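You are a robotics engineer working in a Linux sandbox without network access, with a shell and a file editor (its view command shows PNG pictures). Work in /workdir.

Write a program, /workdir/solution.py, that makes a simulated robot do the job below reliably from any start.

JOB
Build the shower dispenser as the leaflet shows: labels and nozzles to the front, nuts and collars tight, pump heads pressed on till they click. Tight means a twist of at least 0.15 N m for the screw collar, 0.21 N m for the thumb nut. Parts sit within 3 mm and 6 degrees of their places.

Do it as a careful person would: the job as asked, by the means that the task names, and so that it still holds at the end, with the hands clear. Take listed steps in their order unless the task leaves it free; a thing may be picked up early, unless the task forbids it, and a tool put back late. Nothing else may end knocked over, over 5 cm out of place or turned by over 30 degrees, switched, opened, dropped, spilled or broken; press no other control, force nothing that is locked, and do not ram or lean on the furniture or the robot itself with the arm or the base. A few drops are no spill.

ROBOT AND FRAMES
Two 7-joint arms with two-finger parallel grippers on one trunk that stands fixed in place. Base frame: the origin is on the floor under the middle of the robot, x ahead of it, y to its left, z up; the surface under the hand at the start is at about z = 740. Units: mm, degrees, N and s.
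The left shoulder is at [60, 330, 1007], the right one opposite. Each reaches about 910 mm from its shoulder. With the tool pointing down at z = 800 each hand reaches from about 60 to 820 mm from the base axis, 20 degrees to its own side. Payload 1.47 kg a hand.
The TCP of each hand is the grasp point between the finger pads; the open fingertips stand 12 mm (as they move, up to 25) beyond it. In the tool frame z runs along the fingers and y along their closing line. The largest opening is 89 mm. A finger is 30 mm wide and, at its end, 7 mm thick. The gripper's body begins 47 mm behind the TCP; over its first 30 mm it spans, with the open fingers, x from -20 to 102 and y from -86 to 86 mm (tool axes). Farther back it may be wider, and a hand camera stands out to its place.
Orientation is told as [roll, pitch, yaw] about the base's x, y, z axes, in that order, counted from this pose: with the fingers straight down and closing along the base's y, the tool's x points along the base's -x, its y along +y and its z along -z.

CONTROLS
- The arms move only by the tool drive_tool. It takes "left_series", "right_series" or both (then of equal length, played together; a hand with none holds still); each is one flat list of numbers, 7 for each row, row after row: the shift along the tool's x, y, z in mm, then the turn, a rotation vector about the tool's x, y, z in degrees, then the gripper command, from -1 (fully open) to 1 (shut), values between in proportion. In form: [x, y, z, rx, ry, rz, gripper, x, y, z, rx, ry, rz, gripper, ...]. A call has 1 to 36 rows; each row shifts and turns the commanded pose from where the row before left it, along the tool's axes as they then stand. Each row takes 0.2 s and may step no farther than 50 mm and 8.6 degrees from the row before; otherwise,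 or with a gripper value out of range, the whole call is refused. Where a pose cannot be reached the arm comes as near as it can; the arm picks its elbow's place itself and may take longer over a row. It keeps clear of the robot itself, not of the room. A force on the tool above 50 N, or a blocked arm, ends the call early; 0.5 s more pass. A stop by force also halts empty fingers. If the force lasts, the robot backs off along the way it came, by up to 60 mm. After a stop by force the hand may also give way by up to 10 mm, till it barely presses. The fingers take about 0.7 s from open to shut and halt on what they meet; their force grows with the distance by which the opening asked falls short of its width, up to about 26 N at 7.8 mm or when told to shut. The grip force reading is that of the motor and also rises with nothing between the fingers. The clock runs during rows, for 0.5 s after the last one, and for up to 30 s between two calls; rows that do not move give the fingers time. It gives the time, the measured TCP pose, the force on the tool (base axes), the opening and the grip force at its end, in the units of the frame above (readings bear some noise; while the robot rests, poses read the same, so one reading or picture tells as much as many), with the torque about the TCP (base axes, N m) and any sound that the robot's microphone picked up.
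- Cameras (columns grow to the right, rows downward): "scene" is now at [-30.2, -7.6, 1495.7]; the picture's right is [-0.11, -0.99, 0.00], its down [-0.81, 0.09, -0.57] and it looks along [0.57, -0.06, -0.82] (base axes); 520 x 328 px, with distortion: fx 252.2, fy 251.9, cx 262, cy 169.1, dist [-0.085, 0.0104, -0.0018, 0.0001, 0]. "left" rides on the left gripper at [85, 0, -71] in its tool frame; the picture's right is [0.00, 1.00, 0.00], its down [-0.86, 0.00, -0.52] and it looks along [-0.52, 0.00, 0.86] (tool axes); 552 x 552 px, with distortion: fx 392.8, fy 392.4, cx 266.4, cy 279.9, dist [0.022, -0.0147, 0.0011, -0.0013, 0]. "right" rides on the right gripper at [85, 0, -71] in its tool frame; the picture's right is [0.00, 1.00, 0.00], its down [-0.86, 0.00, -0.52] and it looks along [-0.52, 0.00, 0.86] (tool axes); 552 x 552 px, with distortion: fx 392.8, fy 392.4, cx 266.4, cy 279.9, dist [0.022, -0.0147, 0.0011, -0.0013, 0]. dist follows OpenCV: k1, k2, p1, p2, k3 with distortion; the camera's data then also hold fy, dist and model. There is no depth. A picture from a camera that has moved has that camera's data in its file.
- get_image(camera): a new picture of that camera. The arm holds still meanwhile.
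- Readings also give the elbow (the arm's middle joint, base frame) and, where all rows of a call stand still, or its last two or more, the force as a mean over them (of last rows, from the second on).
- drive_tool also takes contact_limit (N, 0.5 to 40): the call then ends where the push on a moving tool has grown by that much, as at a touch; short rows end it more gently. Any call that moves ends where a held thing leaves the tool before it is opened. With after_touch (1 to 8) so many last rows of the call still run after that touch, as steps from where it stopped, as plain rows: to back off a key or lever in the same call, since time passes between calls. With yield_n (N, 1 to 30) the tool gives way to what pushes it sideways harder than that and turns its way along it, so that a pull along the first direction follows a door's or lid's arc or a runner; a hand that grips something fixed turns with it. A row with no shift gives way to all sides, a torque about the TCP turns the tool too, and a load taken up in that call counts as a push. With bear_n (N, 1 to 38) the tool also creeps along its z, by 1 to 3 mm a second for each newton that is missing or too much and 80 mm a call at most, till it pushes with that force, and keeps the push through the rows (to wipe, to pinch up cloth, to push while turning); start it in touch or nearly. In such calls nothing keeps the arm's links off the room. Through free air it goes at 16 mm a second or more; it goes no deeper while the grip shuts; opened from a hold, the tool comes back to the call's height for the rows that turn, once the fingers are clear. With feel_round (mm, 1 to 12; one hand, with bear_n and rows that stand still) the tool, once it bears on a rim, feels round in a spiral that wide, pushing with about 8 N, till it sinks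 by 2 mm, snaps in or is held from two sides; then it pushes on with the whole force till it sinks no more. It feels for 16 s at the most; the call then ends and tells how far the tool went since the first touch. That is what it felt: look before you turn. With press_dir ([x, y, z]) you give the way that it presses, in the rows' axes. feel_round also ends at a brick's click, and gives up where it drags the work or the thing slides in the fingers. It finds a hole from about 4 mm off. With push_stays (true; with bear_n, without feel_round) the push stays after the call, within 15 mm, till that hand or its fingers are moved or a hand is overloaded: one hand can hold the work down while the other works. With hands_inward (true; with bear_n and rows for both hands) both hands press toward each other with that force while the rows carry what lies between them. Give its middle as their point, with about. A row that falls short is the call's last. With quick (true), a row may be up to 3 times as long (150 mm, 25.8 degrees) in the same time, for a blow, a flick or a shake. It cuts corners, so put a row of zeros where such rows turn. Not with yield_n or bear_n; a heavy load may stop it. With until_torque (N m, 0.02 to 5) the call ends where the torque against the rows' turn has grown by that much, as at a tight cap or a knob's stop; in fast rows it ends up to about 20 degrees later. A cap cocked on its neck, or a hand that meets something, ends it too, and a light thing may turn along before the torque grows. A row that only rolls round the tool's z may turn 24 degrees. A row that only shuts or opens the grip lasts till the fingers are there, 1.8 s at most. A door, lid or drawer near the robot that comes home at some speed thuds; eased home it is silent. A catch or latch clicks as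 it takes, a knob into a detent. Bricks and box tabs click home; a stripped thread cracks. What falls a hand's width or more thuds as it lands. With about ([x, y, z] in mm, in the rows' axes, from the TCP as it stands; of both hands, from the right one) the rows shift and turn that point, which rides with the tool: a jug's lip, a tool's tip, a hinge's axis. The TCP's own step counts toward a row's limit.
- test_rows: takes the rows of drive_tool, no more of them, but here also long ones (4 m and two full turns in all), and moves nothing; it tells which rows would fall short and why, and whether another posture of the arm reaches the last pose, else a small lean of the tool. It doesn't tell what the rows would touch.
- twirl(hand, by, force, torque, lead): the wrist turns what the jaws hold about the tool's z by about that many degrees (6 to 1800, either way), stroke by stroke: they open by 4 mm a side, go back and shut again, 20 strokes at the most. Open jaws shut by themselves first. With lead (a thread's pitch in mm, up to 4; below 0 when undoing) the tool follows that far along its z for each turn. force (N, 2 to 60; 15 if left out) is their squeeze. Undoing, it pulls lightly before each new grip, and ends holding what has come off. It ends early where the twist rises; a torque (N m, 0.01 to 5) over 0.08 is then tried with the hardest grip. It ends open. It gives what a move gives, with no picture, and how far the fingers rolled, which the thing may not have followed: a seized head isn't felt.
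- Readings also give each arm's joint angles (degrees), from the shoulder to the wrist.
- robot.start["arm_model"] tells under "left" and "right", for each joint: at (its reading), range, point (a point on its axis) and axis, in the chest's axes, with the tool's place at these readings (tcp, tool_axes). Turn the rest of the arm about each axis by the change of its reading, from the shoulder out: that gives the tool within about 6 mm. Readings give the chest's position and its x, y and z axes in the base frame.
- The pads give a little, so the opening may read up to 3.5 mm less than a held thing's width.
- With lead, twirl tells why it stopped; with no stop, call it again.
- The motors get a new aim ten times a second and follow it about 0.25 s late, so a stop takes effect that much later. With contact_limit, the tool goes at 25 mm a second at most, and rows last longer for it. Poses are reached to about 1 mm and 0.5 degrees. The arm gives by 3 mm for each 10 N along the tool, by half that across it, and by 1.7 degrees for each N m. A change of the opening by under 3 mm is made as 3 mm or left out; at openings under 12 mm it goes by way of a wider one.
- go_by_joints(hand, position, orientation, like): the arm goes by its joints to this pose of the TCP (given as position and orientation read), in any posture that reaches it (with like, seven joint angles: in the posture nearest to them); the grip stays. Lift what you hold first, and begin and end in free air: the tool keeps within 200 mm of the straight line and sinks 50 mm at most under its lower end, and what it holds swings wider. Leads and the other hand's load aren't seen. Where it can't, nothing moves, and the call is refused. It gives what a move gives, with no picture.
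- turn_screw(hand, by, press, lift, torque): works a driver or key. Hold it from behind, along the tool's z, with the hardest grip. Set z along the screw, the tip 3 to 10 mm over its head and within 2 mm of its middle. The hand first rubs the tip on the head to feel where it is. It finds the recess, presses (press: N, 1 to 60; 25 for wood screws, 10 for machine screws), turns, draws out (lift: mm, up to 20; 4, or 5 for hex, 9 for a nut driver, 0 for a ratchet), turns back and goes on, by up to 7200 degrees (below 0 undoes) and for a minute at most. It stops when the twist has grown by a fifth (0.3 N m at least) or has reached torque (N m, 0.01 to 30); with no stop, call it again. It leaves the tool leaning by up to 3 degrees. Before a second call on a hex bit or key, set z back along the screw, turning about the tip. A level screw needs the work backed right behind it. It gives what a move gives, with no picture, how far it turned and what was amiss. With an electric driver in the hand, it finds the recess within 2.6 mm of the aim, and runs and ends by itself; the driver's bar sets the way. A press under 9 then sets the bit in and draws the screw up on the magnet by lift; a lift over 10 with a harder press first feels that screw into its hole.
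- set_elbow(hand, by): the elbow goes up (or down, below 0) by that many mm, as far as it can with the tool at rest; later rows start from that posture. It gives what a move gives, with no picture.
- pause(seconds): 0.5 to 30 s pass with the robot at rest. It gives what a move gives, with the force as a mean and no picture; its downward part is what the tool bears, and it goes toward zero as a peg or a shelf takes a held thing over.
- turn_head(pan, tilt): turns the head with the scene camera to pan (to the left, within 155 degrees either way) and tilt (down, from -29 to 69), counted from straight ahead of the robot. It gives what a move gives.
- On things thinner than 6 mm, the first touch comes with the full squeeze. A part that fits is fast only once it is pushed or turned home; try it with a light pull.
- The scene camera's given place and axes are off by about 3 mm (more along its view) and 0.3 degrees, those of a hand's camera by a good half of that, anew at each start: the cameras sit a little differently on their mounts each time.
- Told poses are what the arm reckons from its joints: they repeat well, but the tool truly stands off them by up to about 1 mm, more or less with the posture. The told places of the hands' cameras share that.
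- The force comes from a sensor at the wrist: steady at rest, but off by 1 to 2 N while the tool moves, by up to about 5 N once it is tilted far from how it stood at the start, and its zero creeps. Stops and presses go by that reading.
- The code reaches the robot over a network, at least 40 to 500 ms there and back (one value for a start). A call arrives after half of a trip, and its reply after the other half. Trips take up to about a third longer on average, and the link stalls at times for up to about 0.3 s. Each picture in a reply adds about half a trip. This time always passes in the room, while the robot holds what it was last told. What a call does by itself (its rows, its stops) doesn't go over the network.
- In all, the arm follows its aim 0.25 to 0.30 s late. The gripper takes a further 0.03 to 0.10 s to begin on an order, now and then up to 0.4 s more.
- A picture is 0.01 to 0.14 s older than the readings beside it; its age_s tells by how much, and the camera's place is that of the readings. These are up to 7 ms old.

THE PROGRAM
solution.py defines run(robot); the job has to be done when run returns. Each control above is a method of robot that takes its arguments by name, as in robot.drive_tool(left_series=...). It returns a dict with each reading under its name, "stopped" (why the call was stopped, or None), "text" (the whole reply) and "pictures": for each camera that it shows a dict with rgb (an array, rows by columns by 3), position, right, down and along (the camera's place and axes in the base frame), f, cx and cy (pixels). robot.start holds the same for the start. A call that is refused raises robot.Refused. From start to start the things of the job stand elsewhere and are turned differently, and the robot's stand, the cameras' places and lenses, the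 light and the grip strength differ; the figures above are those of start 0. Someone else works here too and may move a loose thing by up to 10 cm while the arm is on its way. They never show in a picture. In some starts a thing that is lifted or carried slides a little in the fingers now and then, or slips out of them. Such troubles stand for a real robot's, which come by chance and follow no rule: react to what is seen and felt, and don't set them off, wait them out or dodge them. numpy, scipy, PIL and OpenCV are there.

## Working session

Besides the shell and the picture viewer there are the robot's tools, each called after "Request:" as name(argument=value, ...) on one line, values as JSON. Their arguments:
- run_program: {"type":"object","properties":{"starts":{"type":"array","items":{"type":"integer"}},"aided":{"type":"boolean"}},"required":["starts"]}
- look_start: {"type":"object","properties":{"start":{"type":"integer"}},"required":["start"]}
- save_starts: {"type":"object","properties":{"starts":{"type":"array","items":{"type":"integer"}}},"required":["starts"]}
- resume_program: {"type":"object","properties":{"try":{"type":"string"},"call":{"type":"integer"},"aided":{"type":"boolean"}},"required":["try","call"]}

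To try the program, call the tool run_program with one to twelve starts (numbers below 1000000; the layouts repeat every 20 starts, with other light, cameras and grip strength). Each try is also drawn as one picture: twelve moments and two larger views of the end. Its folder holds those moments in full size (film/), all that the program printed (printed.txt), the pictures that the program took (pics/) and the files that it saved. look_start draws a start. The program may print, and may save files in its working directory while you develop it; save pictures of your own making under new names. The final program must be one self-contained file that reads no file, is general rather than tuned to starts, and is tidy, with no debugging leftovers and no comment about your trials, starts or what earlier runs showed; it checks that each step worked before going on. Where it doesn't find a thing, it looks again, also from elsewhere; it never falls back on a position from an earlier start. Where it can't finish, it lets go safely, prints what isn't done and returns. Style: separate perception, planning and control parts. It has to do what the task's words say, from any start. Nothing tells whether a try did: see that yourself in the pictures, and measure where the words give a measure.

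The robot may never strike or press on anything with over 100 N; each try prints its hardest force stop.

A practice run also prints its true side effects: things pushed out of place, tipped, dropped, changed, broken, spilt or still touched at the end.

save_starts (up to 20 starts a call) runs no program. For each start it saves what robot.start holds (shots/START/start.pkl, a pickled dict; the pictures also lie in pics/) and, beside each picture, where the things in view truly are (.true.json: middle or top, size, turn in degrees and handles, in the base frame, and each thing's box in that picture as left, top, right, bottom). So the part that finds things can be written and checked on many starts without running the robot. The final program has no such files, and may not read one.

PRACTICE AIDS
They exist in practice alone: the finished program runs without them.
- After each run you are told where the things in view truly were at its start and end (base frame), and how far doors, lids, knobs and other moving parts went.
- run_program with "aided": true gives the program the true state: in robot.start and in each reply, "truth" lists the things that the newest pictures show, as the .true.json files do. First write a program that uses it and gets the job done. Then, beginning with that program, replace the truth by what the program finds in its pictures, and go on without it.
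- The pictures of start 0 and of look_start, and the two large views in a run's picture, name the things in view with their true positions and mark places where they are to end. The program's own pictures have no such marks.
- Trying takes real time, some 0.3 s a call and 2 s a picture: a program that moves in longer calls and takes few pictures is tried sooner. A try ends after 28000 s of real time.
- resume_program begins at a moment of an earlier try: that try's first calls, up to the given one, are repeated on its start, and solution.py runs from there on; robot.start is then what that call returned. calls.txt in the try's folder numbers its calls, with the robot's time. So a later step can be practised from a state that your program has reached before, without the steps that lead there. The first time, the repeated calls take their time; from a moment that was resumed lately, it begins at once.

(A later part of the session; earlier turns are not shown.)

View /workdir/v/a.png

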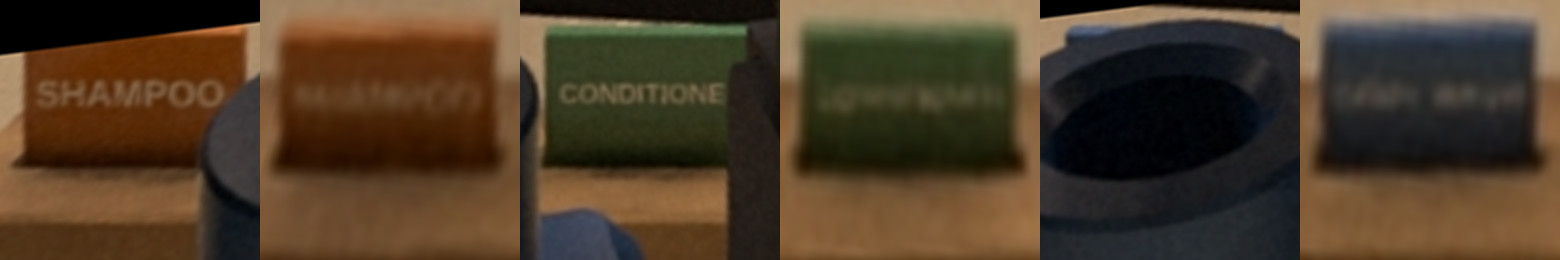

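```bash
cd /workdir; cat src/a_geometry.py src/b_models.py
```

```text
"""Builds the shower dispenser of the leaflet with two arms and their hand cameras.

The parts of this file: geometry, the models of the things and of the hand, perception, planning,
control, and the job itself. Lengths are in mm, angles in degrees, poses are 4x4 frames.
"""
import copy
import functools
import itertools
from dataclasses import dataclass, field, replace

import cv2
import numpy as np
from numpy.linalg import inv, norm
from scipy.spatial import ConvexHull, cKDTree
from scipy.spatial.transform import Rotation

TABLE = 740.0
SIDE = {"left": 1, "right": -1}


class Trouble(Exception):
    """A step did not go as it should."""


# ======================================================================================
# Geometry
# ======================================================================================

def frame(position=(0, 0, 0), turn=(0, 0, 0)):
    """The pose at a position, turned by a rotation vector."""
    pose = np.eye(4)
    pose[:3, :3] = Rotation.from_rotvec(turn, degrees=True).as_matrix()
    pose[:3, 3] = position
    return pose


def tool_frame(position, roll=0.0, pitch=0.0, yaw=0.0):
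    """The tool's pose, counted as the robot counts it."""
    pose = frame(position)
    turned = Rotation.from_euler("xyz", (roll, pitch, yaw), degrees=True).as_matrix()
    pose[:3, :3] = turned @ np.diag([-1.0, 1.0, -1.0])
    return pose


def apply(pose, points):
    return np.asarray(points, float) @ pose[:3, :3].T + pose[:3, 3]


def raised(pose, by):
    return frame((0, 0, by)) @ pose


def turn_of(pose):
    return Rotation.from_matrix(pose[:3, :3]).as_rotvec(degrees=True)


def heading(vector):
    return float(np.degrees(np.arctan2(vector[1], vector[0])))


def wrapped(angle, period=360.0):
    return (angle + period / 2) % period - period / 2


def unit(vectors):
    return vectors / (norm(vectors, axis=-1, keepdims=True) + 1e-12)


def gap_between(a, b):
    """The distance and the angle between two poses."""
    return norm(a[:3, 3] - b[:3, 3]), norm(turn_of(inv(a) @ b))


def line(start, end, outward, polarity=0, step=2.0):
    """Rows of (point, tangent, outward, polarity) along an edge. Polarity 1: brighter outward."""
    start, end = np.array(start, float), np.array(end, float)
    count = max(2, int(norm(end - start) / step))
    along = (np.arange(count)[:, None] + 0.5) / count
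    rest = np.tile([*unit(end - start), *outward, polarity], (count, 1))
    return np.c_[start + along * (end - start), rest]


def ring(radius, centre, polarity=0, count=20):
    """Edge rows round a level circle."""
    angle = np.arange(count) * 2 * np.pi / count
    out = np.c_[np.cos(angle), np.sin(angle), np.zeros(count)]
    return np.c_[out * radius + centre, np.cross((0, 0, 1), out), out, np.full(count, polarity)]


class Hull:
    """A convex body, given by its corners."""

    def __init__(self, corners):
        self.corners = np.array(corners, float)
        self.planes = np.unique(ConvexHull(self.corners).equations.round(4), axis=0)
        self.low, self.high = self.corners.min(0), self.corners.max(0)

    def distance(self, points):
        """How far the points are outside the body (never too much); below zero inside."""
        return (points @ self.planes[:, :3].T + self.planes[:, 3]).max(1)

    def hides(self, eye, points, margin):
        """Which of the points the body, grown by the margin, hides from the eye."""
        start = self.planes[:, :3] @ eye + self.planes[:, 3] - margin
        slope = (points - eye) @ self.planes[:, :3].T
        crossing = -start / np.where(np.abs(slope) < 1e-9, 1e-9, slope)
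        enters = np.where(slope <= -1e-9, crossing, 0).max(1)
        leaves = np.where(slope > -1e-9, crossing, 1).min(1)
        return np.maximum(enters, 0) < np.minimum(leaves, 1)


class Solid(Hull):
    """A rounded rectangle (or a circle) drawn upward through levels of (inset, z)."""

    def __init__(self, half, radius, levels, tone, at=None, creases=(), step=2.5):
        self.radius, self.tone, self.creases, self.step = radius, tone, creases, step
        self.levels = np.array(levels, float)
        self.at = np.eye(4) if at is None else at
        self.inner = np.array([half[0] - radius, half[1] - radius, 0.0])
        self.core, self.out = self.outline(step)
        core, out = self.outline(max(radius / 3, 3.0), corners_only=True)
        rims = [core + (radius - inset) * out + (0, 0, z) for inset, z in self.levels]
        super().__init__(apply(self.at, np.vstack(rims)))
        self.skin, self.normals = self.surface()

    def outline(self, step, corners_only=False):
        """Points of the inner rectangle and the directions out to the outline, in order."""
        core, out = [], []
        count = int(np.clip(np.pi / 2 * self.radius / step, 3, 10))
        signs = np.array([(1, 1, 0), (-1, 1, 0), (-1, -1, 0), (1, -1, 0), (1, 1, 0)])
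        for k in range(4):
            corner, onward = signs[k] * self.inner, (signs[k + 1] - signs[k]) * self.inner
            angles = (k + np.arange(count + 1) / count) * np.pi / 2
            directions = np.c_[np.cos(angles), np.sin(angles), 0 * angles]
            core += [corner] * count
            out += list(directions[:-1])
            if norm(onward) > 0:
                pieces = 1 if corners_only else int(np.ceil(norm(onward) / step))
                core += [corner + onward * i / pieces for i in range(pieces)]
                out += [directions[-1]] * pieces
        return np.array(core), np.array(out)

    def face_normals(self, out):
        """The normals of the bottom, of each band and of the top, for each outline point."""
        bands = [unit(out * dz + (0, 0, inset)) for inset, dz in np.diff(self.levels, axis=0)]
        return [np.tile((0, 0, -1.0), (len(out), 1)), *bands, np.tile((0, 0, 1.0), (len(out), 1))]

    def surface(self):
        """Points all over the surface, with their normals."""
        step = max(self.step, 3.5)
        core, out = self.outline(step)
        faces, points, normals = self.face_normals(out), [], []
        for low, high, normal in zip(self.levels, self.levels[1:], faces[1:]):
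            for inset, z in np.linspace(low, high, int(np.ceil((high[1] - low[1]) / step)) + 1):
                points.append(core + (self.radius - inset) * out + (0, 0, z))
                normals.append(normal)
        for (inset, z), normal in ((self.levels[0], faces[0]), (self.levels[-1], faces[-1])):
            spans = [np.linspace(-h, h, int(2 * h / step) + 3) for h in self.inner[:2] + self.radius - inset]
            grid = np.array(list(itertools.product(*spans, [z])))
            grid = grid[norm(np.maximum(np.abs(grid) - self.inner, 0)[:, :2], axis=1) < self.radius - inset - 0.5]
            points.append(grid)
            normals.append(np.tile(normal[0], (len(grid), 1)))
        return apply(self.at, np.vstack(points)), np.vstack(normals) @ self.at[:3, :3].T

    def edges(self, eye):
        """Edge rows of the silhouette, and of the sharp rims, as the eye sees them."""
        eye = apply(inv(self.at), eye)
        faces, rows = self.face_normals(self.out), [np.zeros((0, 10))]
        tangent = np.cross((0, 0, 1), self.out)
        rims = [self.core + (self.radius - inset) * self.out + (0, 0, z) for inset, z in self.levels]
        for k, rim in enumerate(rims):
            below, above = [((eye - rim) * faces[j]).sum(1) > 0 for j in (k, k + 1)]
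            shown = (below | above) if k in self.creases else (below != above)
            rows.append(np.c_[rim, tangent, faces[k] + faces[k + 1], np.zeros(len(rim))][shown])
            if k + 1 == len(rims) or self.levels[k + 1, 1] - self.levels[k, 1] < 3:
                continue
            facing = ((eye - rim) * faces[k + 1]).sum(1)
            for i in np.flatnonzero((facing > 0) != (np.roll(facing, 1) > 0)):
                share = facing[i] / (facing[i] - facing[i - 1])
                out = unit(self.out[i] + share * (self.out[i - 1] - self.out[i]))
                core = self.core[i] + share * (self.core[i - 1] - self.core[i])
                ends = [core + (self.radius - inset) * out + (0, 0, z) for inset, z in self.levels[k:k + 2]]
                rows.append(line(*ends, out, step=self.step))
        return moved_edges(self.at, np.vstack(rows))


def moved_edges(pose, rows):
    turn = pose[:3, :3].T
    return np.c_[apply(pose, rows[:, :3]), rows[:, 3:6] @ turn, rows[:, 6:9] @ turn, rows[:, 9]]


def cylinder(radius, low, high, tone, bevel=(0, 0), **options):
    levels = [(bevel[0], low), (0, low + bevel[0]), (0, high - bevel[1]), (bevel[1], high)]
    levels = [level for i, level in enumerate(levels) if i == 0 or level != levels[i - 1]]
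    options.setdefault("step", 1.5)
    return Solid((radius, radius), radius, levels, tone, **options)


def block(x, y, z, tone, radius=1.0, **options):
    """A box with rounded upright edges, given by its spans."""
    at = options.pop("at", np.eye(4)) @ frame((np.mean(x), np.mean(y), 0))
    return Solid((np.ptp(x) / 2, np.ptp(y) / 2), radius, [(0, z[0]), (0, z[1])], tone, at, **options)


def box(x, y, z):
    return Hull(list(itertools.product(x, y, z)))


# ======================================================================================
# Models of the hand and of the things
# ======================================================================================

CAMERA_MOUNT = np.array([[0, -0.856357, -0.516384, 85], [1, 0, 0, 0], [0, -0.516384, 0.856357, -70], [0, 0, 0, 1]])
WIDEST = 88.9


def tip_reach(opening):
    """How far the fingertips stand beyond the TCP: they swing on links."""
    return np.sqrt(55 ** 2 - (35.465 - (WIDEST - opening) / 2) ** 2) - 30.14


@functools.lru_cache(maxsize=None)
def finger_hulls(opening):
    """The pads and links of both fingers, in the tool's frame."""
    tip, y = tip_reach(opening), opening / 2
    knuckle_y = np.interp(opening, (0, 26, 44, 89), (53, 66, 73, 88))
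    knuckle_z = -np.interp(opening, (0, 26, 44, 89), (37, 43, 48, 67))
    link = [(y + 1, tip - 38), (y + 15, tip - 32), (y + 20, tip - 40), (knuckle_y, knuckle_z),
            (knuckle_y - 8, knuckle_z - 14), (8, -50), (40, -80)]
    hulls = []
    for side in (1, -1):
        hulls += [box((-15, 15), (side * y, side * (y + 7)), (tip - 11, tip)),
                  box((-15, 15), (side * y, side * (y + 15)), (tip - 40, tip - 10.5)),
                  Hull([(x, side * ly, lz) for x in (-11, 11) for ly, lz in link])]
    return hulls


BODY_HULLS = [Hull([(x, y, z) for y in (-54, 54) for x, z in
                    ((-22, -46), (32, -46), (-38, -90), (38, -90), (-42, -160), (42, -160))]),
              box((-58, -30), (-18, 18), (-120, -80)),
              box((70, 113), (-18, 18), (-100, -62)),
              box((30, 113), (-14, 14), (-165, -95)),
              box((-50, 50), (-50, 50), (-300, -160))]


def finger_edges():
    """The outline of the fully open fingers, as the hand's camera sees it."""
    y, tip = WIDEST / 2, 11.9
    rows = np.vstack([line((-14.6, y, -14), (-14.6, y, 8), (-1, 0, 0), 1, 1),
                      line((-10, y, tip), (10, y, tip), (0, 0, 1), 1, 1),
                      line((15, y + 3, tip), (15, y + 6, tip), (0, 0, 1), 1, 0.5),
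                      line((15.42, y + 7.34, 1), (15.42, y + 7.34, 9), (0, 1, 0), 1, 1),
                      line((15.42, y + 8.19, -16), (15.42, y + 8.19, -6), (0, 1, 0), 1, 1)])
    return np.vstack([rows, rows * [1, -1, 1, 1, -1, 1, 1, -1, 1, 1]])


# A thing's frame has its origin under its middle, z up and -x to its front, as it stands in the
# dispenser. The base's frame has its origin on the table under the middle pocket.

@dataclass(eq=False)
class Grasp:
    hold: np.ndarray    # the tool's pose in the thing's frame
    width: float
    cost: float         # how much worse it is than the best way to hold the thing
    firm: bool = True   # whether it will do for fitting the thing, and not just for moving it


@dataclass
class Rest:
    """A way for a thing to rest on the table."""
    pose: np.ndarray    # relative to the table
    heights: tuple      # where level cuts show it best
    turns: float        # the range of headings that look different


@dataclass(eq=False)
class Kind:
    name: str
    solids: list
    rests: list                                  # the first one is how it is laid out
    marks: list = field(default_factory=list)    # (edge rows, normal) of holes and labels on faces
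    grasps: list = field(default_factory=list)
    period: float = 360.0                        # it fits just as well after this turn

    def __post_init__(self):
        self.skin = np.vstack([solid.skin for solid in self.solids])
        self.flesh = np.vstack([solid.skin - solid.normals * min(3, (solid.high - solid.low).min() / 2)
                                for solid in self.solids])[::2]
        self.tone = self.solids[0].tone
        self.centre = (self.skin.min(0) + self.skin.max(0)) / 2
        self.radius = norm(self.skin - self.centre, axis=1).max()
        self.grasps = sorted(filter(self.allows, self.grasps), key=lambda grasp: grasp.cost)
        self.alike = [frame(turn=(0, 0, yaw)) for yaw in np.arange(0, 360, self.period)]

    def allows(self, grasp):
        """Whether the hand touches the thing with its pads alone."""
        points = apply(inv(grasp.hold), self.skin)
        return all(hull.distance(points).min() > 0 for hull in finger_hulls(round(grasp.width + 1.5)) + BODY_HULLS)


@dataclass(eq=False)
class Thing:
    kind: Kind
    pose: np.ndarray
    front_known: bool = False

    @property
    def centre(self):
        return apply(self.pose, self.kind.centre)


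UP, DOWN = (0, 0, 1), (0, 0, -1)
ROUND = 15.0
TILTS = (0, -15, 15, -30, 30, -45, 45)
COLOURS = {"orange": 68.0, "green": 0.0, "blue": -68.0}    # each product's y on the base
POSTS = (122.0, -122.0)
HOLDER_PLACES = (-55.0, 0.0, 55.0)


def grasps(width, point, yaws=(0,), tilts=TILTS, shifts=(0, -6, 6, -12, 12), cost=0.0):
    """Grasps with the fingertips at a point, or shifted along their width, and tilted about it."""
    found = []
    for yaw, tilt, shift in itertools.product(yaws, tilts, shifts):
        off_middle = abs(shift - 8 * np.sin(np.radians(tilt)))
        if off_middle < 10:
            hold = tool_frame(point, 0, tilt, yaw) @ frame((shift, 0, -tip_reach(width)))
            found.append(Grasp(hold, width, cost + abs(tilt) / 8 + off_middle / 3))
    return found


def upright(heights, turns, z=0.0):
    return Rest(frame((0, 0, z)), heights, turns)


def base_kind():
    solids = [block((-66.3, 42), (-144, 144), (0, 22), "dark", 5, step=5),
              block((37.5, 41), (-133.5, 133.5), (22, 68), "other", step=5)]
    edges = []
    for y in POSTS:
        solids += [cylinder(7, 22, 106.5, "other", at=frame((0, y, 0)), step=3),
                   cylinder(3, 106.5, 126, "other", at=frame((0, y, 0)))]
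        edges.append(ring(3.9, (-49.5, np.sign(y) * 129, 22.8), -1, 12))
    for y in COLOURS.values():
        edges += [line((-50.5, y - 20, 22), (-50.5, y + 20, 22), (-1, 0, 0), 1, 3),
                  line((-45.5, y - 20, 21.3), (-45.5, y + 20, 21.3), (1, 0, 0), 1, 3)]
        for side in (-1, 1):
            edges += [line((-49.5, y + side * 21.75, 22), (-46.5, y + side * 21.75, 22), (0, side, 0), 1, 1),
                      line((-18, y + side * 23.8, 21.5), (18, y + side * 23.8, 21.5), (0, side, 0), 1, 4)]
    return Kind("base", solids, [upright((12,), 50)], [(np.vstack(edges), UP)])


def leaflet_kind():
    board = block((0, 3), (-210, 210), (0, 302), "paper", at=frame(turn=(0, 30, 0)), step=8)
    foot = block((-3, 188), (-210, 210), (0, 2), "other", step=14)
    return Kind("leaflet", [board, foot], [Rest(frame((-90, 0, 0)), (1,), 70)])


def bottle_kind(colour):
    body = Solid((23, 23), 4, [(1, 0), (0, 1), (0, 96.5), (3.5, 100)], colour, step=3)
    neck = cylinder(12, 100, 122, colour, (0, 0.7), step=2)
    return Kind(colour + " bottle", [body, neck], [upright((5, 94), 90)], [(ring(6.6, (0, 0, 122), 1), UP)],
                grasps(46, (0, 0, 76), (0, 90, 180, 270), shifts=(0, -8, 8)))


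def bar_kind():
    holes = [ring(13.5, (0, y, 5), 0, 28) for y in COLOURS.values()] + [ring(3.8, (0, y, 5), 0, 12) for y in POSTS]
    holds = grasps(40, (0, 0, -4), (90,), (0,), (0,)) + grasps(40, (0, 0, 1), (90,), TILTS[:5], (0,), cost=6)
    return Kind("locking bar", [block((-20, 20), (-137, 137), (0, 5), "pale", 5, step=4)],
                [upright((14,), 180, 11.8), upright((3,), 180)], [(np.vstack(holes), UP)], holds, 180)


def nut_kind():
    solids = [cylinder(13.8, 4, 14, "brass", (0.3, 0.3)), cylinder(7, 0, 4, "brass")]
    return Kind("thumb nut", solids, [upright((10,), 0)], [(ring(3.3, (0, 0, 14), 1, 12), UP)],
                grasps(27.4, (0, 0, 4.5)), ROUND)


def insert_kind():
    solids = [cylinder(11.5, 93.5, 95, "pale"), cylinder(7, 95, 108.5, "pale", (0, 1.2)),
              cylinder(4, 108.5, 128, "pale", (0, 0.7), creases=(2,)), cylinder(6, 62, 93.5, "pale"),
              cylinder(2.5, 0, 62, "pale")]
    return Kind("pump insert", solids, [], [], grasps(8, (0, 0, 111.5)), ROUND)


def collar_kind():
    return Kind("screw collar", [cylinder(16.3, 0, 16, "dark", (0.3, 0.7))], [upright((12,), 0)],
                [(ring(7.6, (0, 0, 16)), UP)], grasps(32.5, (0, 0, 4)), ROUND)


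def head_kind():
    nozzle = frame((0, 0, 13.4), (0, -90, 0))
    spout = nozzle @ frame((0, 0, 26), (0, -28, 0))
    solids = [cylinder(11, 0, 18.5, "pale", (0, 2), creases=(1, 2)),
              cylinder(3.3, 11, 27, "pale", at=nozzle), cylinder(3.1, 0, 7, "pale", at=spout)]
    across = grasps(22, (0, 0, 3.5), (0, 180)) + grasps(22, (0, 0, 3.5), (-15, 15, 165, 195), cost=1.5)
    awkward = (grasps(6.6, (-27, 0, 8), (0, 180), shifts=(0, -4, 4), cost=9)
               + grasps(44.6, (-11.3, 0, 7.5), (90, 270), (0, -20, 20, -30, 30, -40, 40), (0, -3, 3, -6, 6, -9, 9), 10))
    holds = across + [replace(grasp, firm=False) for grasp in awkward]
    return Kind("pump head", solids, [upright((13, 18), 360)], [(ring(4.2, (0, 0, 0), 1, 12), DOWN)], holds)


def tag_kind(colour):
    plate = block((-2, 2), (-21, 21), (0, 40), colour, 0.4, step=2, creases=(1,))
    holds = [grasp for z in (26, 30.5) for grasp in grasps(42, (0, 0, z), (0,), (-25, -32, -40, 45), (0, -6), z - 26)]
    return Kind(colour + " tag", [plate], [], [], holds, 180)


BASE, LEAFLET, BAR = base_kind(), leaflet_kind(), bar_kind()
NUT, INSERT, COLLAR, HEAD = nut_kind(), insert_kind(), collar_kind(), head_kind()
BOTTLES = {colour: bottle_kind(colour) for colour in COLOURS}
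TAGS = {colour: tag_kind(colour) for colour in COLOURS}
STAND = Kind("stand of the inserts", [block((-27, 27), (-79, 79), (0, 103), "wood", 2, step=5)],
             [upright((5, 98), 180)])
RACK = Kind("rack of the tags", [block((-18, 18), (-87, 87), (0, 19), "wood", 2, step=4)], [upright((10,), 180)])
BAR_REST = Kind("rest of the bar", [block((-25, 25), (y - 5, y + 5), (0, 11.5), "wood", step=3) for y in (-96.5, 96.5)]
                + [block((-6, 6), (-91, 91), (0, 3), "wood", step=3)], [])


@dataclass(eq=False)
class Step:
    """One part's place in the dispenser."""
    name: str
    kind: Kind
    seat: tuple             # in the base's frame
    entry: float            # this far above its seat, the part first meets what it goes on
    loose: float = 0.0      # this far above its seat, it is let go, screwed or pressed
    on: "Step" = None       # the part that it is centred on, if not the base
    lead: float = 0.0       # the pitch of its thread
    torque: float = 0.0
    clicks: bool = False
    part: Thing = None      # the part, once it is in place


def leaflet_steps():
    """The steps of the leaflet, in their order."""
    bottles = [Step(f"{c} bottle", BOTTLES[c], (0, y, 6), 16) for c, y in COLOURS.items()]
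    bar = Step("locking bar", BAR, (0, 0, 106.5), 21.5, 6)
    nuts = [Step(f"{side} thumb nut", NUT, (0, y, 111.5), 14.5, 5.8, lead=1.0, torque=0.3)
            for side, y in zip(SIDE, POSTS)]
    inserts = [Step(f"insert of the {b.name}", INSERT, (0, b.seat[1], 34.5), 93.5, on=b) for b in bottles]
    collars = [Step(f"collar of the {b.name}", COLLAR, (0, b.seat[1], 117), 45.5, 6.8, b, lead=3.0, torque=0.22)
               for b in bottles]
    heads = [Step(f"head of the {b.name}", HEAD, (0, b.seat[1], 154), 8.5, on=insert, clicks=True)
             for b, insert in zip(bottles, inserts)]
    tags = [Step(f"{c} tag", TAGS[c], (-48, y, 6), 16) for c, y in COLOURS.items()]
    return [*bottles, bar, *nuts, *inserts, *collars, *heads, *tags]
```

```bash
cd /workdir; cat src/c_perception.py
```

```text
# ======================================================================================
# Perception
# ======================================================================================

# Each tone's mean and spread of log red/green, log blue/green and log green, relative to the table.
TONES = {"table": ((0.0, -0.01, -0.1), (0.03, 0.04, 0.3)),
         "pale": ((-0.06, 0.13, 0.05), (0.035, 0.05, 0.3)),
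         "dark": ((-0.06, 0.13, -1.0), (0.04, 0.06, 0.35)),
         "wood": ((0.17, -0.25, -0.35), (0.045, 0.08, 0.3)),
         "brass": ((0.18, -0.85, -0.45), (0.06, 0.22, 0.35)),
         "orange": ((0.40, -0.68, -0.55), (0.07, 0.2, 0.35)),
         "green": ((-0.38, -0.21, -0.55), (0.12, 0.08, 0.35)),
         "blue": ((-0.34, 0.47, -0.65), (0.11, 0.12, 0.35))}


class View:
    """One picture, its camera's pose, and what of the robot's own hand is in the way."""

    def __init__(self, picture, pose=None):
        if pose is None:
            pose = frame(picture["position"])
            axes = np.array([picture["right"], picture["down"], picture["along"]]).T
            pose[:3, :3] = Rotation.from_matrix(axes).as_matrix()
        self.pose, self.eye = pose, pose[:3, 3]
        self.focal = np.array([picture["f"], picture.get("fy", picture["f"])])
        self.middle = np.array([picture["cx"], picture["cy"]])
        self.dist = np.array(picture.get("dist", np.zeros(5)), float)
        self.rgb = np.asarray(picture["rgb"])[..., :3]
        self.smooth = cv2.GaussianBlur(self.rgb.astype(np.float32), (0, 0), 0.7)
        self.tones = {}
        self.open = np.zeros(self.rgb.shape[:2], np.uint8)
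        self.open[3:-3, 3:-3] = 1

    def without(self, pose, hulls):
        """The same view, with the pixels left out that show the hulls at that pose."""
        covered = np.zeros_like(self.open)
        for hull in hulls:
            corners = apply(pose, hull.corners)
            corners = corners[(corners - self.eye) @ self.pose[:3, 2] > 5]
            if len(corners) > 2:
                cv2.fillConvexPoly(covered, cv2.convexHull(self.project(corners).astype(np.int32)), 1)
        view = copy.copy(self)
        view.open = self.open & (1 - cv2.dilate(covered, np.ones((5, 5), np.uint8)))
        return view

    def project(self, points):
        local = (np.asarray(points) - self.eye) @ self.pose[:3, :3]
        depth = np.maximum(local[..., 2], 1.0)
        x, y = local[..., 0] / depth, local[..., 1] / depth
        k1, k2, p1, p2, k3 = self.dist
        r2 = np.minimum(x * x + y * y, 2.0)
        gain = 1 + r2 * (k1 + r2 * (k2 + r2 * k3))
        near = (x * x + y * y < 2.0)
        bent = [x * gain + near * (2 * p1 * x * y + p2 * (r2 + 2 * x * x)),
                y * gain + near * (p1 * (r2 + 2 * y * y) + 2 * p2 * x * y)]
        return np.clip(np.stack(bent, -1) * self.focal + self.middle, -1e4, 1e4)

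    @staticmethod
    def sample(image, pixels, how=cv2.INTER_LINEAR):
        """The image at pixels of any shape."""
        flat = pixels.reshape(-1, 2).astype(np.float32)
        padded = np.vstack([flat, np.zeros((256 - len(flat) % 256, 2), np.float32)])
        values = cv2.remap(image, padded.reshape(-1, 256, 2), None, how)
        return values.reshape(-1, *image.shape[2:])[:len(flat)].reshape(*pixels.shape[:-1], *image.shape[2:])

    def shows(self, points, others=(), pixels=None):
        """Which points are in the picture and hidden by none of the other things."""
        pixels = self.project(points) if pixels is None else pixels
        seen = self.sample(self.open, pixels, cv2.INTER_NEAREST) > 0
        index = np.flatnonzero(seen)
        u, v = pixels[index].T
        if not len(index):
            return seen
        middle = points[index].mean(0)
        spread, way = norm(points[index] - middle, axis=1).max(), middle - self.eye
        for other in others:
            nearest = self.eye + way * np.clip((other.centre - self.eye) @ way / (way @ way), 0, 1)
            if norm(other.centre - nearest) > other.kind.radius + spread:
                continue
            back = inv(other.pose)
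            for solid in other.kind.solids:
                outline = self.project(apply(other.pose, solid.corners))
                (left, top), (right, bottom) = outline.min(0) - 8, outline.max(0) + 8
                near = index[(u > left) & (u < right) & (v > top) & (v < bottom)]
                if len(near):
                    lifted = points[near] + 3 * unit(self.eye - points[near])
                    seen[near] &= ~solid.hides(apply(back, self.eye), apply(back, lifted), 0.8)
        return seen

    def classify(self, table):
        """Works out, for each pixel, how likely each tone is."""
        logs = np.log((self.smooth + 6) / (np.float32(table) + 6))
        colour = np.dstack([logs[..., 0] - logs[..., 1], logs[..., 2] - logs[..., 1], logs[..., 1]])
        odds = {}
        for tone, (mean, spread) in TONES.items():
            away = (((colour - np.float32(mean)) / np.float32(spread)) ** 2).sum(2)
            odds[tone] = (1 + away / 8) ** -5.5 / np.float32(np.prod(spread) ** 0.5)
        total = sum(odds.values())
        odds["paper"] = total - odds["table"] - odds["wood"]
        self.tones = {tone: np.uint8(np.clip(255 * value / total, 0, 255)) for tone, value in odds.items()}


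def table_colour(views):
    """The colour of the table in a camera's pictures: most of what they show of it is bare."""
    grid = np.array(list(itertools.product(np.arange(330.0, 700, 8), np.arange(-500.0, 500, 8), [TABLE])))
    return np.median(np.vstack([view.sample(view.smooth, view.project(grid[view.shows(grid)])) for view in views]), 0)


def visible_edges(thing, view, others):
    """The edge rows of a thing, in its own frame, that the view should show."""
    eye, solids = apply(inv(thing.pose), view.eye), thing.kind.solids
    groups = [(solid.edges(eye), solid) for solid in solids]
    groups += [(rows[unit(eye - rows[:, :3]) @ normal > 0.25], None) for rows, normal in thing.kind.marks]
    kept = []
    for rows, owner in groups:
        points = rows[:, :3] + (0 if owner else 3) * unit(eye - rows[:, :3])
        for solid in solids:
            if solid is not owner:
                seen = ~solid.hides(eye, points, 0.1)
                rows, points = rows[seen], points[seen]
        kept.append(rows)
    rows = np.vstack(kept)
    return rows[view.shows(apply(thing.pose, rows[:, :3]), others)] if len(rows) else rows


def find_edges(view, rows, reach):
    """Looks across each edge row for the picture's edge. Gives pixels, normals and strengths."""
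    pixels = view.project(rows[:, :3])
    along = unit(view.project(rows[:, :3] + 0.2 * rows[:, 3:6]) - pixels)
    across = np.c_[along[:, 1], -along[:, 0]]
    outward = view.project(rows[:, :3] + 0.2 * rows[:, 6:9]) - pixels
    across *= np.where((across * outward).sum(1) < 0, -1, 1)[:, None]
    steps = np.arange(-reach - 1, reach + 1.01, 0.5)
    path = pixels[:, None] + steps[None, :, None] * across[:, None]
    profile = sum(view.sample(view.smooth, path + k * along[:, None], cv2.INTER_CUBIC) for k in (-1, 0, 1)) / 3
    change, steps = profile[:, 2:] - profile[:, :-2], steps[1:-1]
    slope = np.where(rows[:, 9:] == 0, norm(change, axis=2) / 1.7, change.mean(2) * rows[:, 9:])
    is_peak = (slope[:, 1:-1] >= slope[:, :-2]) & (slope[:, 1:-1] > slope[:, 2:])
    merit = np.where(is_peak, slope[:, 1:-1] * np.exp(-0.5 * (steps[1:-1] / reach) ** 2), 0)
    best, each = merit.argmax(1) + 1, np.arange(len(rows))
    before, peak, after = (slope[each, best + k] for k in (-1, 0, 1))
    offset = steps[best] + 0.25 * (before - after) / np.minimum(before - 2 * peak + after, -1e-6)
    found = merit.max(1) > 0.8
    return pixels + np.where(found, offset, 0)[:, None] * across, across, np.where(found, peak, 0)


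@dataclass
class Fit:
    pose: np.ndarray
    support: float      # the share of the expected edges that the pictures show
    count: int          # how many edge points were looked for


def fit_pose(pose, views, edges_in, spread, reaches, pivot=(0, 0, 0), axes=None):
    """Shifts and turns a pose, within the spread, till its edges lie on those in the pictures.

    edges_in(pose, view) gives the edge rows. The spread is (x, y, z, rx, ry, rz), along the axes given.
    """
    spread = np.array(spread, float)
    free = np.flatnonzero(spread > 0)
    about = frame(apply(pose, pivot))
    about[:3, :3] = np.eye(3) if axes is None else axes[:3, :3]
    local = inv(about) @ pose

    def posed(values):
        change = np.zeros(6)
        change[free] = values
        return about @ frame(change[:3], change[3:]) @ local

    values, prior = np.zeros(len(free)), np.diag(spread[free] ** -2.0)
    for reach in reaches:
        here = posed(values)
        seen = [(view, edges_in(here, view)) for view in views]
        seen = [(view, rows, *find_edges(view, moved_edges(here, rows), reach)) for view, rows in seen if len(rows)]
        if not seen:
            return Fit(here, 0.0, 0)

        def misses(trial):
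            return np.concatenate([((view.project(apply(trial, rows[:, :3])) - pixels) * across).sum(1)
                                   for view, rows, pixels, across, _ in seen])

        miss, strength = misses(here), np.concatenate([item[4] for item in seen])
        slopes = np.stack([(misses(posed(values + 0.01 * e)) - miss) / 0.01 for e in np.eye(len(free))], 1)
        step = np.zeros(len(free))
        for share in (0.6, 0.4, 0.3, 0.2, 0.2):
            weight = np.minimum(strength / 5, 1) / (1 + ((miss + slopes @ step) / (reach * share)) ** 2) ** 2
            step = -np.linalg.solve((slopes.T * weight) @ slopes + prior, (slopes.T * weight) @ miss + prior @ values)
        values, miss = values + step, miss + slopes @ step
    return Fit(posed(values), float(np.mean((np.abs(miss) < 1.0) & (strength > 2))), len(miss))


def fit_thing(thing, views, others, spread, reaches=(8, 5, 3, 2, 2), axes=None):
    others = [other for other in others if other is not thing]
    views = [view for view in views if view.shows(apply(thing.pose, thing.kind.skin[::11])).any()]
    return fit_pose(thing.pose, views, lambda pose, view: visible_edges(Thing(thing.kind, pose), view, others),
                    spread, reaches, thing.kind.centre, axes)


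def fit_closely(thing, views, others, spread, axes=None, around=2.5):
    """Fits a thing to close pictures from several beginnings, as its edges may be taken for each other."""
    turn = np.eye(3) if axes is None else axes[:3, :3]
    fits = [fit_thing(thing, views, others, spread, (16, 10, 6, 4, 3, 2), axes)]
    for shift in [np.zeros(3), *np.diag(np.minimum(spread[:3], around)), *-np.diag(np.minimum(spread[:3], around))]:
        if not 0 < norm(shift) <= 1:
            begin = Thing(thing.kind, frame(turn @ shift) @ thing.pose)
            fits.append(fit_thing(begin, views, others, spread, (6, 4, 3, 2, 2), axes))
    return max(fits, key=lambda fit: fit.support)


def fit_together(things, views, others, spread):
    """Fits things that are joined as one body, and moves them all."""
    local = [inv(things[0].pose) @ thing.pose for thing in things]

    def edges_in(pose, view):
        posed = [Thing(thing.kind, pose @ place) for thing, place in zip(things, local)]
        return np.vstack([moved_edges(place, visible_edges(one, view, [o for o in posed if o is not one] + others))
                          for one, place in zip(posed, local)])

    fit = fit_pose(things[0].pose, views, edges_in, spread, (7, 4, 3, 2))
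    for thing, place in zip(things, local):
        thing.pose = fit.pose @ place
    return fit


def fit_held(thing, view, tool):
    """Where a held thing is: where it was in the fingers, unless the picture shows that it has slid."""
    kept = fit_thing(thing, [view], [], (0.25, 0.1, 0.15, 0, 0.2, 0.5), (3, 2, 2), tool)
    slid = fit_closely(thing, [view], [], (5, 0.3, 5, 0.5, 6, 2), tool, 5)
    trace(f"held {kept.support:.2f} {slid.support:.2f}", change(thing.pose, kept.pose, tool), change(thing.pose, slid.pose, tool))  #DEV
    return slid if slid.support > kept.support + 0.12 else kept


def camera_mount(pictures):
    """Where a hand's camera really sits on its tool, from the open fingers in its pictures."""
    rows = finger_edges()
    fit = fit_pose(np.eye(4), [View(picture, CAMERA_MOUNT) for picture in pictures], lambda pose, view: rows,
                   np.array((2, 2, 2, 0.15, 0.15, 0.15)) / np.sqrt(len(pictures)), (20, 20, 10, 5, 3, 2))
    return inv(fit.pose) @ CAMERA_MOUNT


def colour_match(thing, views, others):
    """How well the pictures show the thing's tones where its surface should be, from 0 to 1."""
    total = weight = 0.0
    for solid in thing.kind.solids:
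        if solid.tone != thing.kind.tone:
            continue
        normals = solid.normals @ thing.pose[:3, :3].T
        points = apply(thing.pose, solid.skin)
        stride = len(points) // 1500 + 1
        points, normals = points[::stride], normals[::stride]
        inner = points + unit(apply(thing.pose, (solid.low + solid.high) / 2) - points)
        for view in views:
            facing = (unit(view.eye - points) * normals).sum(1)
            seen = (facing > 0.3) & view.shows(points, [other for other in others if other is not thing])
            share = facing[seen] * stride / norm(view.eye - thing.centre) ** 2
            total += share @ view.sample(view.tones[solid.tone], view.project(inner[seen])) / 255
            weight += share.sum()
    return total / weight if weight else 0.0


def colour_spill(thing, views, others):
    """How much of the thing's tone the pictures show just outside its outline, from 0 to 1."""
    values = [np.zeros(1)]
    for view in views:
        rows = visible_edges(Thing(thing.kind, thing.pose), view, [o for o in others if o is not thing])
        rows = moved_edges(thing.pose, rows)
        out = unit(np.cross(rows[:, 3:6], rows[:, :3] - view.eye))
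        beside = rows[:, :3] + 4 * out * np.sign((out * rows[:, 6:9]).sum(1))[:, None]
        beyond = beside + 2 * thing.kind.radius * unit(beside - view.eye)
        clear = view.shows(beyond, [thing]) if len(rows) else []
        values.append(view.sample(view.tones[thing.kind.tone], view.project(beside[clear])) / 255)
    return np.concatenate(values).mean()


class Slice:
    """What the pictures show on a level plane: a map for each tone, seen from above."""

    CELL = 2.0

    def __init__(self, views, others, height, area):
        (x0, x1), (y0, y1) = area
        x, y = np.meshgrid(np.arange(x0, x1, self.CELL), np.arange(y0, y1, self.CELL), indexing="ij")
        self.points = np.dstack([x, y, np.full_like(x, TABLE + height)])
        flat, self.looks = self.points.reshape(-1, 3), []
        for view in views:
            pixels = view.project(flat)
            index = np.flatnonzero(view.shows(flat, others, pixels))
            self.looks.append((view, index, pixels[index], norm(flat[index] - view.eye, axis=1) ** -3.0))

    def tone(self, tone):
        """The tone's likelihood in each cell, and which cells were seen at all."""
        total, weight = np.zeros((2, self.points[..., 0].size))
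        for view, index, pixels, share in self.looks:
            total[index] += share * view.sample(view.tones[tone], pixels) / 255
            weight[index] += share
        shape = self.points.shape[:2]
        return np.float32(total / (weight + 1e-15)).reshape(shape), np.float32(weight > 0).reshape(shape)


def stencils(kind, pose, height):
    """The cells inside a resting thing at a height, and those of a band round it."""
    cells = int((kind.radius + 12) / Slice.CELL)
    x, y = np.mgrid[-cells:cells + 1, -cells:cells + 1] * Slice.CELL
    points = apply(inv(pose), np.c_[x.ravel(), y.ravel(), np.full(x.size, height)])
    away = np.min([solid.distance(points) for solid in kind.solids], 0).reshape(x.shape)
    return np.float32(away < 0.3), np.float32((away > 4) & (away < 11))


def likely_poses(kind, rest, levels, count, allowed):
    """The best few poses, by tone alone, of a kind that rests in a given way."""
    yaws = np.arange(-rest.turns / 2, rest.turns / 2 + 0.1, min(15.0, 600 / kind.radius))
    scores = np.zeros((len(yaws), *levels[0].points.shape[:2]), np.float32)
    for level, height in zip(levels, rest.heights):
        maps = level.tone(kind.tone)
        for sign, shape in zip((1, -1), stencils(kind, rest.pose, height)):
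            for score, yaw in zip(scores, yaws):
                turn = cv2.getRotationMatrix2D((len(shape) // 2,) * 2, float(yaw), 1)
                turned = cv2.warpAffine(shape, turn, shape.shape)
                total, cover = (cv2.filter2D(image, -1, turned, borderType=cv2.BORDER_CONSTANT) for image in maps)
                score += sign * total / np.maximum(cover, 0.7 * turned.sum()) / len(levels)
    places = levels[0].points * (1, 1, 0) + (0, 0, TABLE)
    best, which, poses = scores.max(0) * allowed(places), scores.argmax(0), []
    while len(poses) < count and best.max() > 0.15:
        cell = np.unravel_index(best.argmax(), best.shape)
        poses.append(frame(places[cell], (0, 0, yaws[which[cell]])) @ rest.pose)
        best[norm(places - places[cell], axis=2) < 18] = 0
    return poses


def overlaps(thing, other):
    """Whether two things would take up the same room."""
    if norm(thing.centre - other.centre) > thing.kind.radius + other.kind.radius:
        return False
    points = apply(inv(other.pose) @ thing.pose, thing.kind.flesh)
    return sum((solid.distance(points) < 0).sum() for solid in other.kind.solids) > 3


def judged(thing, views, others, spread, reaches=(8, 5, 4, 3, 2, 2), axes=None):
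    """Fits a guessed thing to the pictures. Gives its merit, from 0 to 1, and its pose."""
    others = [other for other in others if other is not thing]
    fit = fit_thing(thing, views, others, spread, reaches, axes)
    fitted = Thing(thing.kind, fit.pose)
    colour = colour_match(fitted, views, others) * (1 - colour_spill(fitted, views, others))
    return fit.support * colour * min(fit.count / 40, 1), fit.pose


def label_evidence(bottle, views, others):
    """For each side of a bottle: how much it looks like the label's side, or None if it is not seen."""
    label = np.array(list(itertools.product([-23.0], np.linspace(-13, 13, 7), np.linspace(53, 83, 7))))
    bare = np.array(list(itertools.product([-23.0], np.linspace(-16, 16, 7), (30, 36, 42, 92, 94))))
    others, sides = [other for other in others if other is not bottle], []
    for yaw in (0, 90, 180, 270):
        pose, best, contrast = bottle.pose @ frame(turn=(0, 0, yaw)), 0.0, None
        for view in views:
            way = view.eye - apply(pose, label.mean(0))
            facing = -unit(way) @ pose[:3, 0]
            patches = [points[view.shows(points, others)] for points in (apply(pose, label), apply(pose, bare))]
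            worth = facing / norm(way) * len(patches[0]) / len(label)
            if facing > 0.15 and len(patches[0]) >= 15 and len(patches[1]) >= 7 and worth > max(best, 2.5e-4):
                inside, outside = (view.sample(view.tones[bottle.kind.tone], view.project(p)).mean() for p in patches)
                if outside > 130:
                    best, contrast = worth, 1 - inside / outside
        sides.append(contrast)
    return sides


class World:
    """The things on the table, as the pictures have shown them."""

    AREA = ((120, 1000), (-780, 780))
    ENOUGH = 0.2        # the merit from which a thing counts as seen

    def __init__(self, views):
        self.things = []
        level = Slice(views, [], 0, self.AREA)
        bare = cv2.morphologyEx(np.uint8(level.tone("table")[0] > 0.75), cv2.MORPH_OPEN, np.ones((15, 15)))
        _, labels, stats, _ = cv2.connectedComponentsWithStats(bare)
        corners = level.points[labels == 1 + stats[1:, cv2.CC_STAT_AREA].argmax()]
        self.table = ConvexHull(corners[:, :2]).equations

    def inside_table(self, points):
        """How far the points are within the table's edges."""
        return -(points[..., :2] @ self.table[:, :2].T + self.table[:, 2]).max(-1)

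    def is_free(self, places):
        """Which places on the table are taken by no known thing."""
        flat = places.reshape(-1, 3)
        free = self.inside_table(flat) > 0
        for thing in self.things:
            near = np.flatnonzero(norm((flat - thing.centre)[:, :2], axis=1) < thing.kind.radius + 6)
            for solid, height in itertools.product(thing.kind.solids, (1, 13)):
                free[near] &= solid.distance(apply(inv(thing.pose), flat[near] + (0, 0, height))) > 5
        return free.reshape(places.shape[:-1])

    def of(self, kind):
        return [thing for thing in self.things if thing.kind is kind]

    def forget(self, thing):
        self.things = [other for other in self.things if other is not thing]

    def adopt(self, guesses, count, views, spread):
        """Fits the guessed things, and adds the best ones that the pictures bear out."""
        fits = [(*judged(guess, views, self.things, spread), guess.kind) for guess in guesses]
        found = []
        for merit, pose, kind in sorted(fits, key=lambda fit: -fit[0]):
            thing = Thing(kind, pose)
            thing.merit = merit; DEBUG.append(thing)  #DEV
            if merit > self.ENOUGH and len(found) < count:
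                if not any(overlaps(thing, other) for other in self.things):
                    found.append(thing)
                    self.things.append(thing)
        return found

    def search(self, kind, count, views, rests, area=AREA):
        """Looks on the table till so many things of a kind are known."""
        missing, guesses = count - len(self.of(kind)), []
        for rest in rests if missing > 0 else []:
            levels = [Slice(views, self.things, height, area) for height in rest.heights]
            guesses += [Thing(kind, pose) for pose in likely_poses(kind, rest, levels, missing + 3, self.is_free)]
        return self.adopt(guesses, missing, views, (6, 6, 1, 0, 0, 8))

    def search_holder(self, holder_kind, kinds, height, views):
        """Tells by their tones what stands in the places of a stand or rack."""
        for holder, y in itertools.product(self.of(holder_kind), HOLDER_PLACES):
            guesses = [Thing(kind, holder.pose @ frame((0, y, height))) for kind in kinds]
            matches = [colour_match(guess, views, self.things) for guess in guesses]
            best = guesses[int(np.argmax(matches))]
            best.merit = max(matches); DEBUG.append(best)  #DEV
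            if max(matches) > 0.3 and not any(overlaps(best, other) for other in self.things if other is not holder):
                self.things.append(best)

    def take_stock(self, views, scene):
        """Looks for every thing that is not yet known, the large ones first."""
        self.search(BASE, 1, views, BASE.rests)
        self.search(LEAFLET, 1, views + [scene], LEAFLET.rests)
        for kind in (STAND, RACK, *BOTTLES.values()):
            self.search(kind, 1, views, kind.rests[:1])
        self.search_holder(STAND, [INSERT], 10, views)
        self.search_holder(RACK, TAGS.values(), 5, views)
        for bar in self.search(BAR, 1, views, BAR.rests[:1]):
            if not self.of(BAR_REST):
                self.things.append(Thing(BAR_REST, raised(bar.pose, TABLE - bar.pose[2, 3])))
        for kind, count in ((NUT, 2), (COLLAR, 3), (HEAD, 3)):
            self.search(kind, count, views, kind.rests[:1])

    def find_label(self, bottle, views):
        """Turns a bottle's frame to its label, if that can be told. Gives the sides not seen."""
        sides = label_evidence(bottle, views, self.things)
        unseen = [k for k, side in enumerate(sides) if side is None]
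        best = int(np.argmax([side or 0.0 for side in sides]))
        if (sides[best] or 0.0) > 0.5 or len(unseen) == 1:
            side = best if (sides[best] or 0.0) > 0.5 else unseen[0]
            bottle.pose, bottle.front_known = bottle.pose @ frame(turn=(0, 0, 90 * side)), True
            return []
        return [bottle.pose @ frame(turn=(0, 0, 90 * k)) for k in unseen or range(4)]
```

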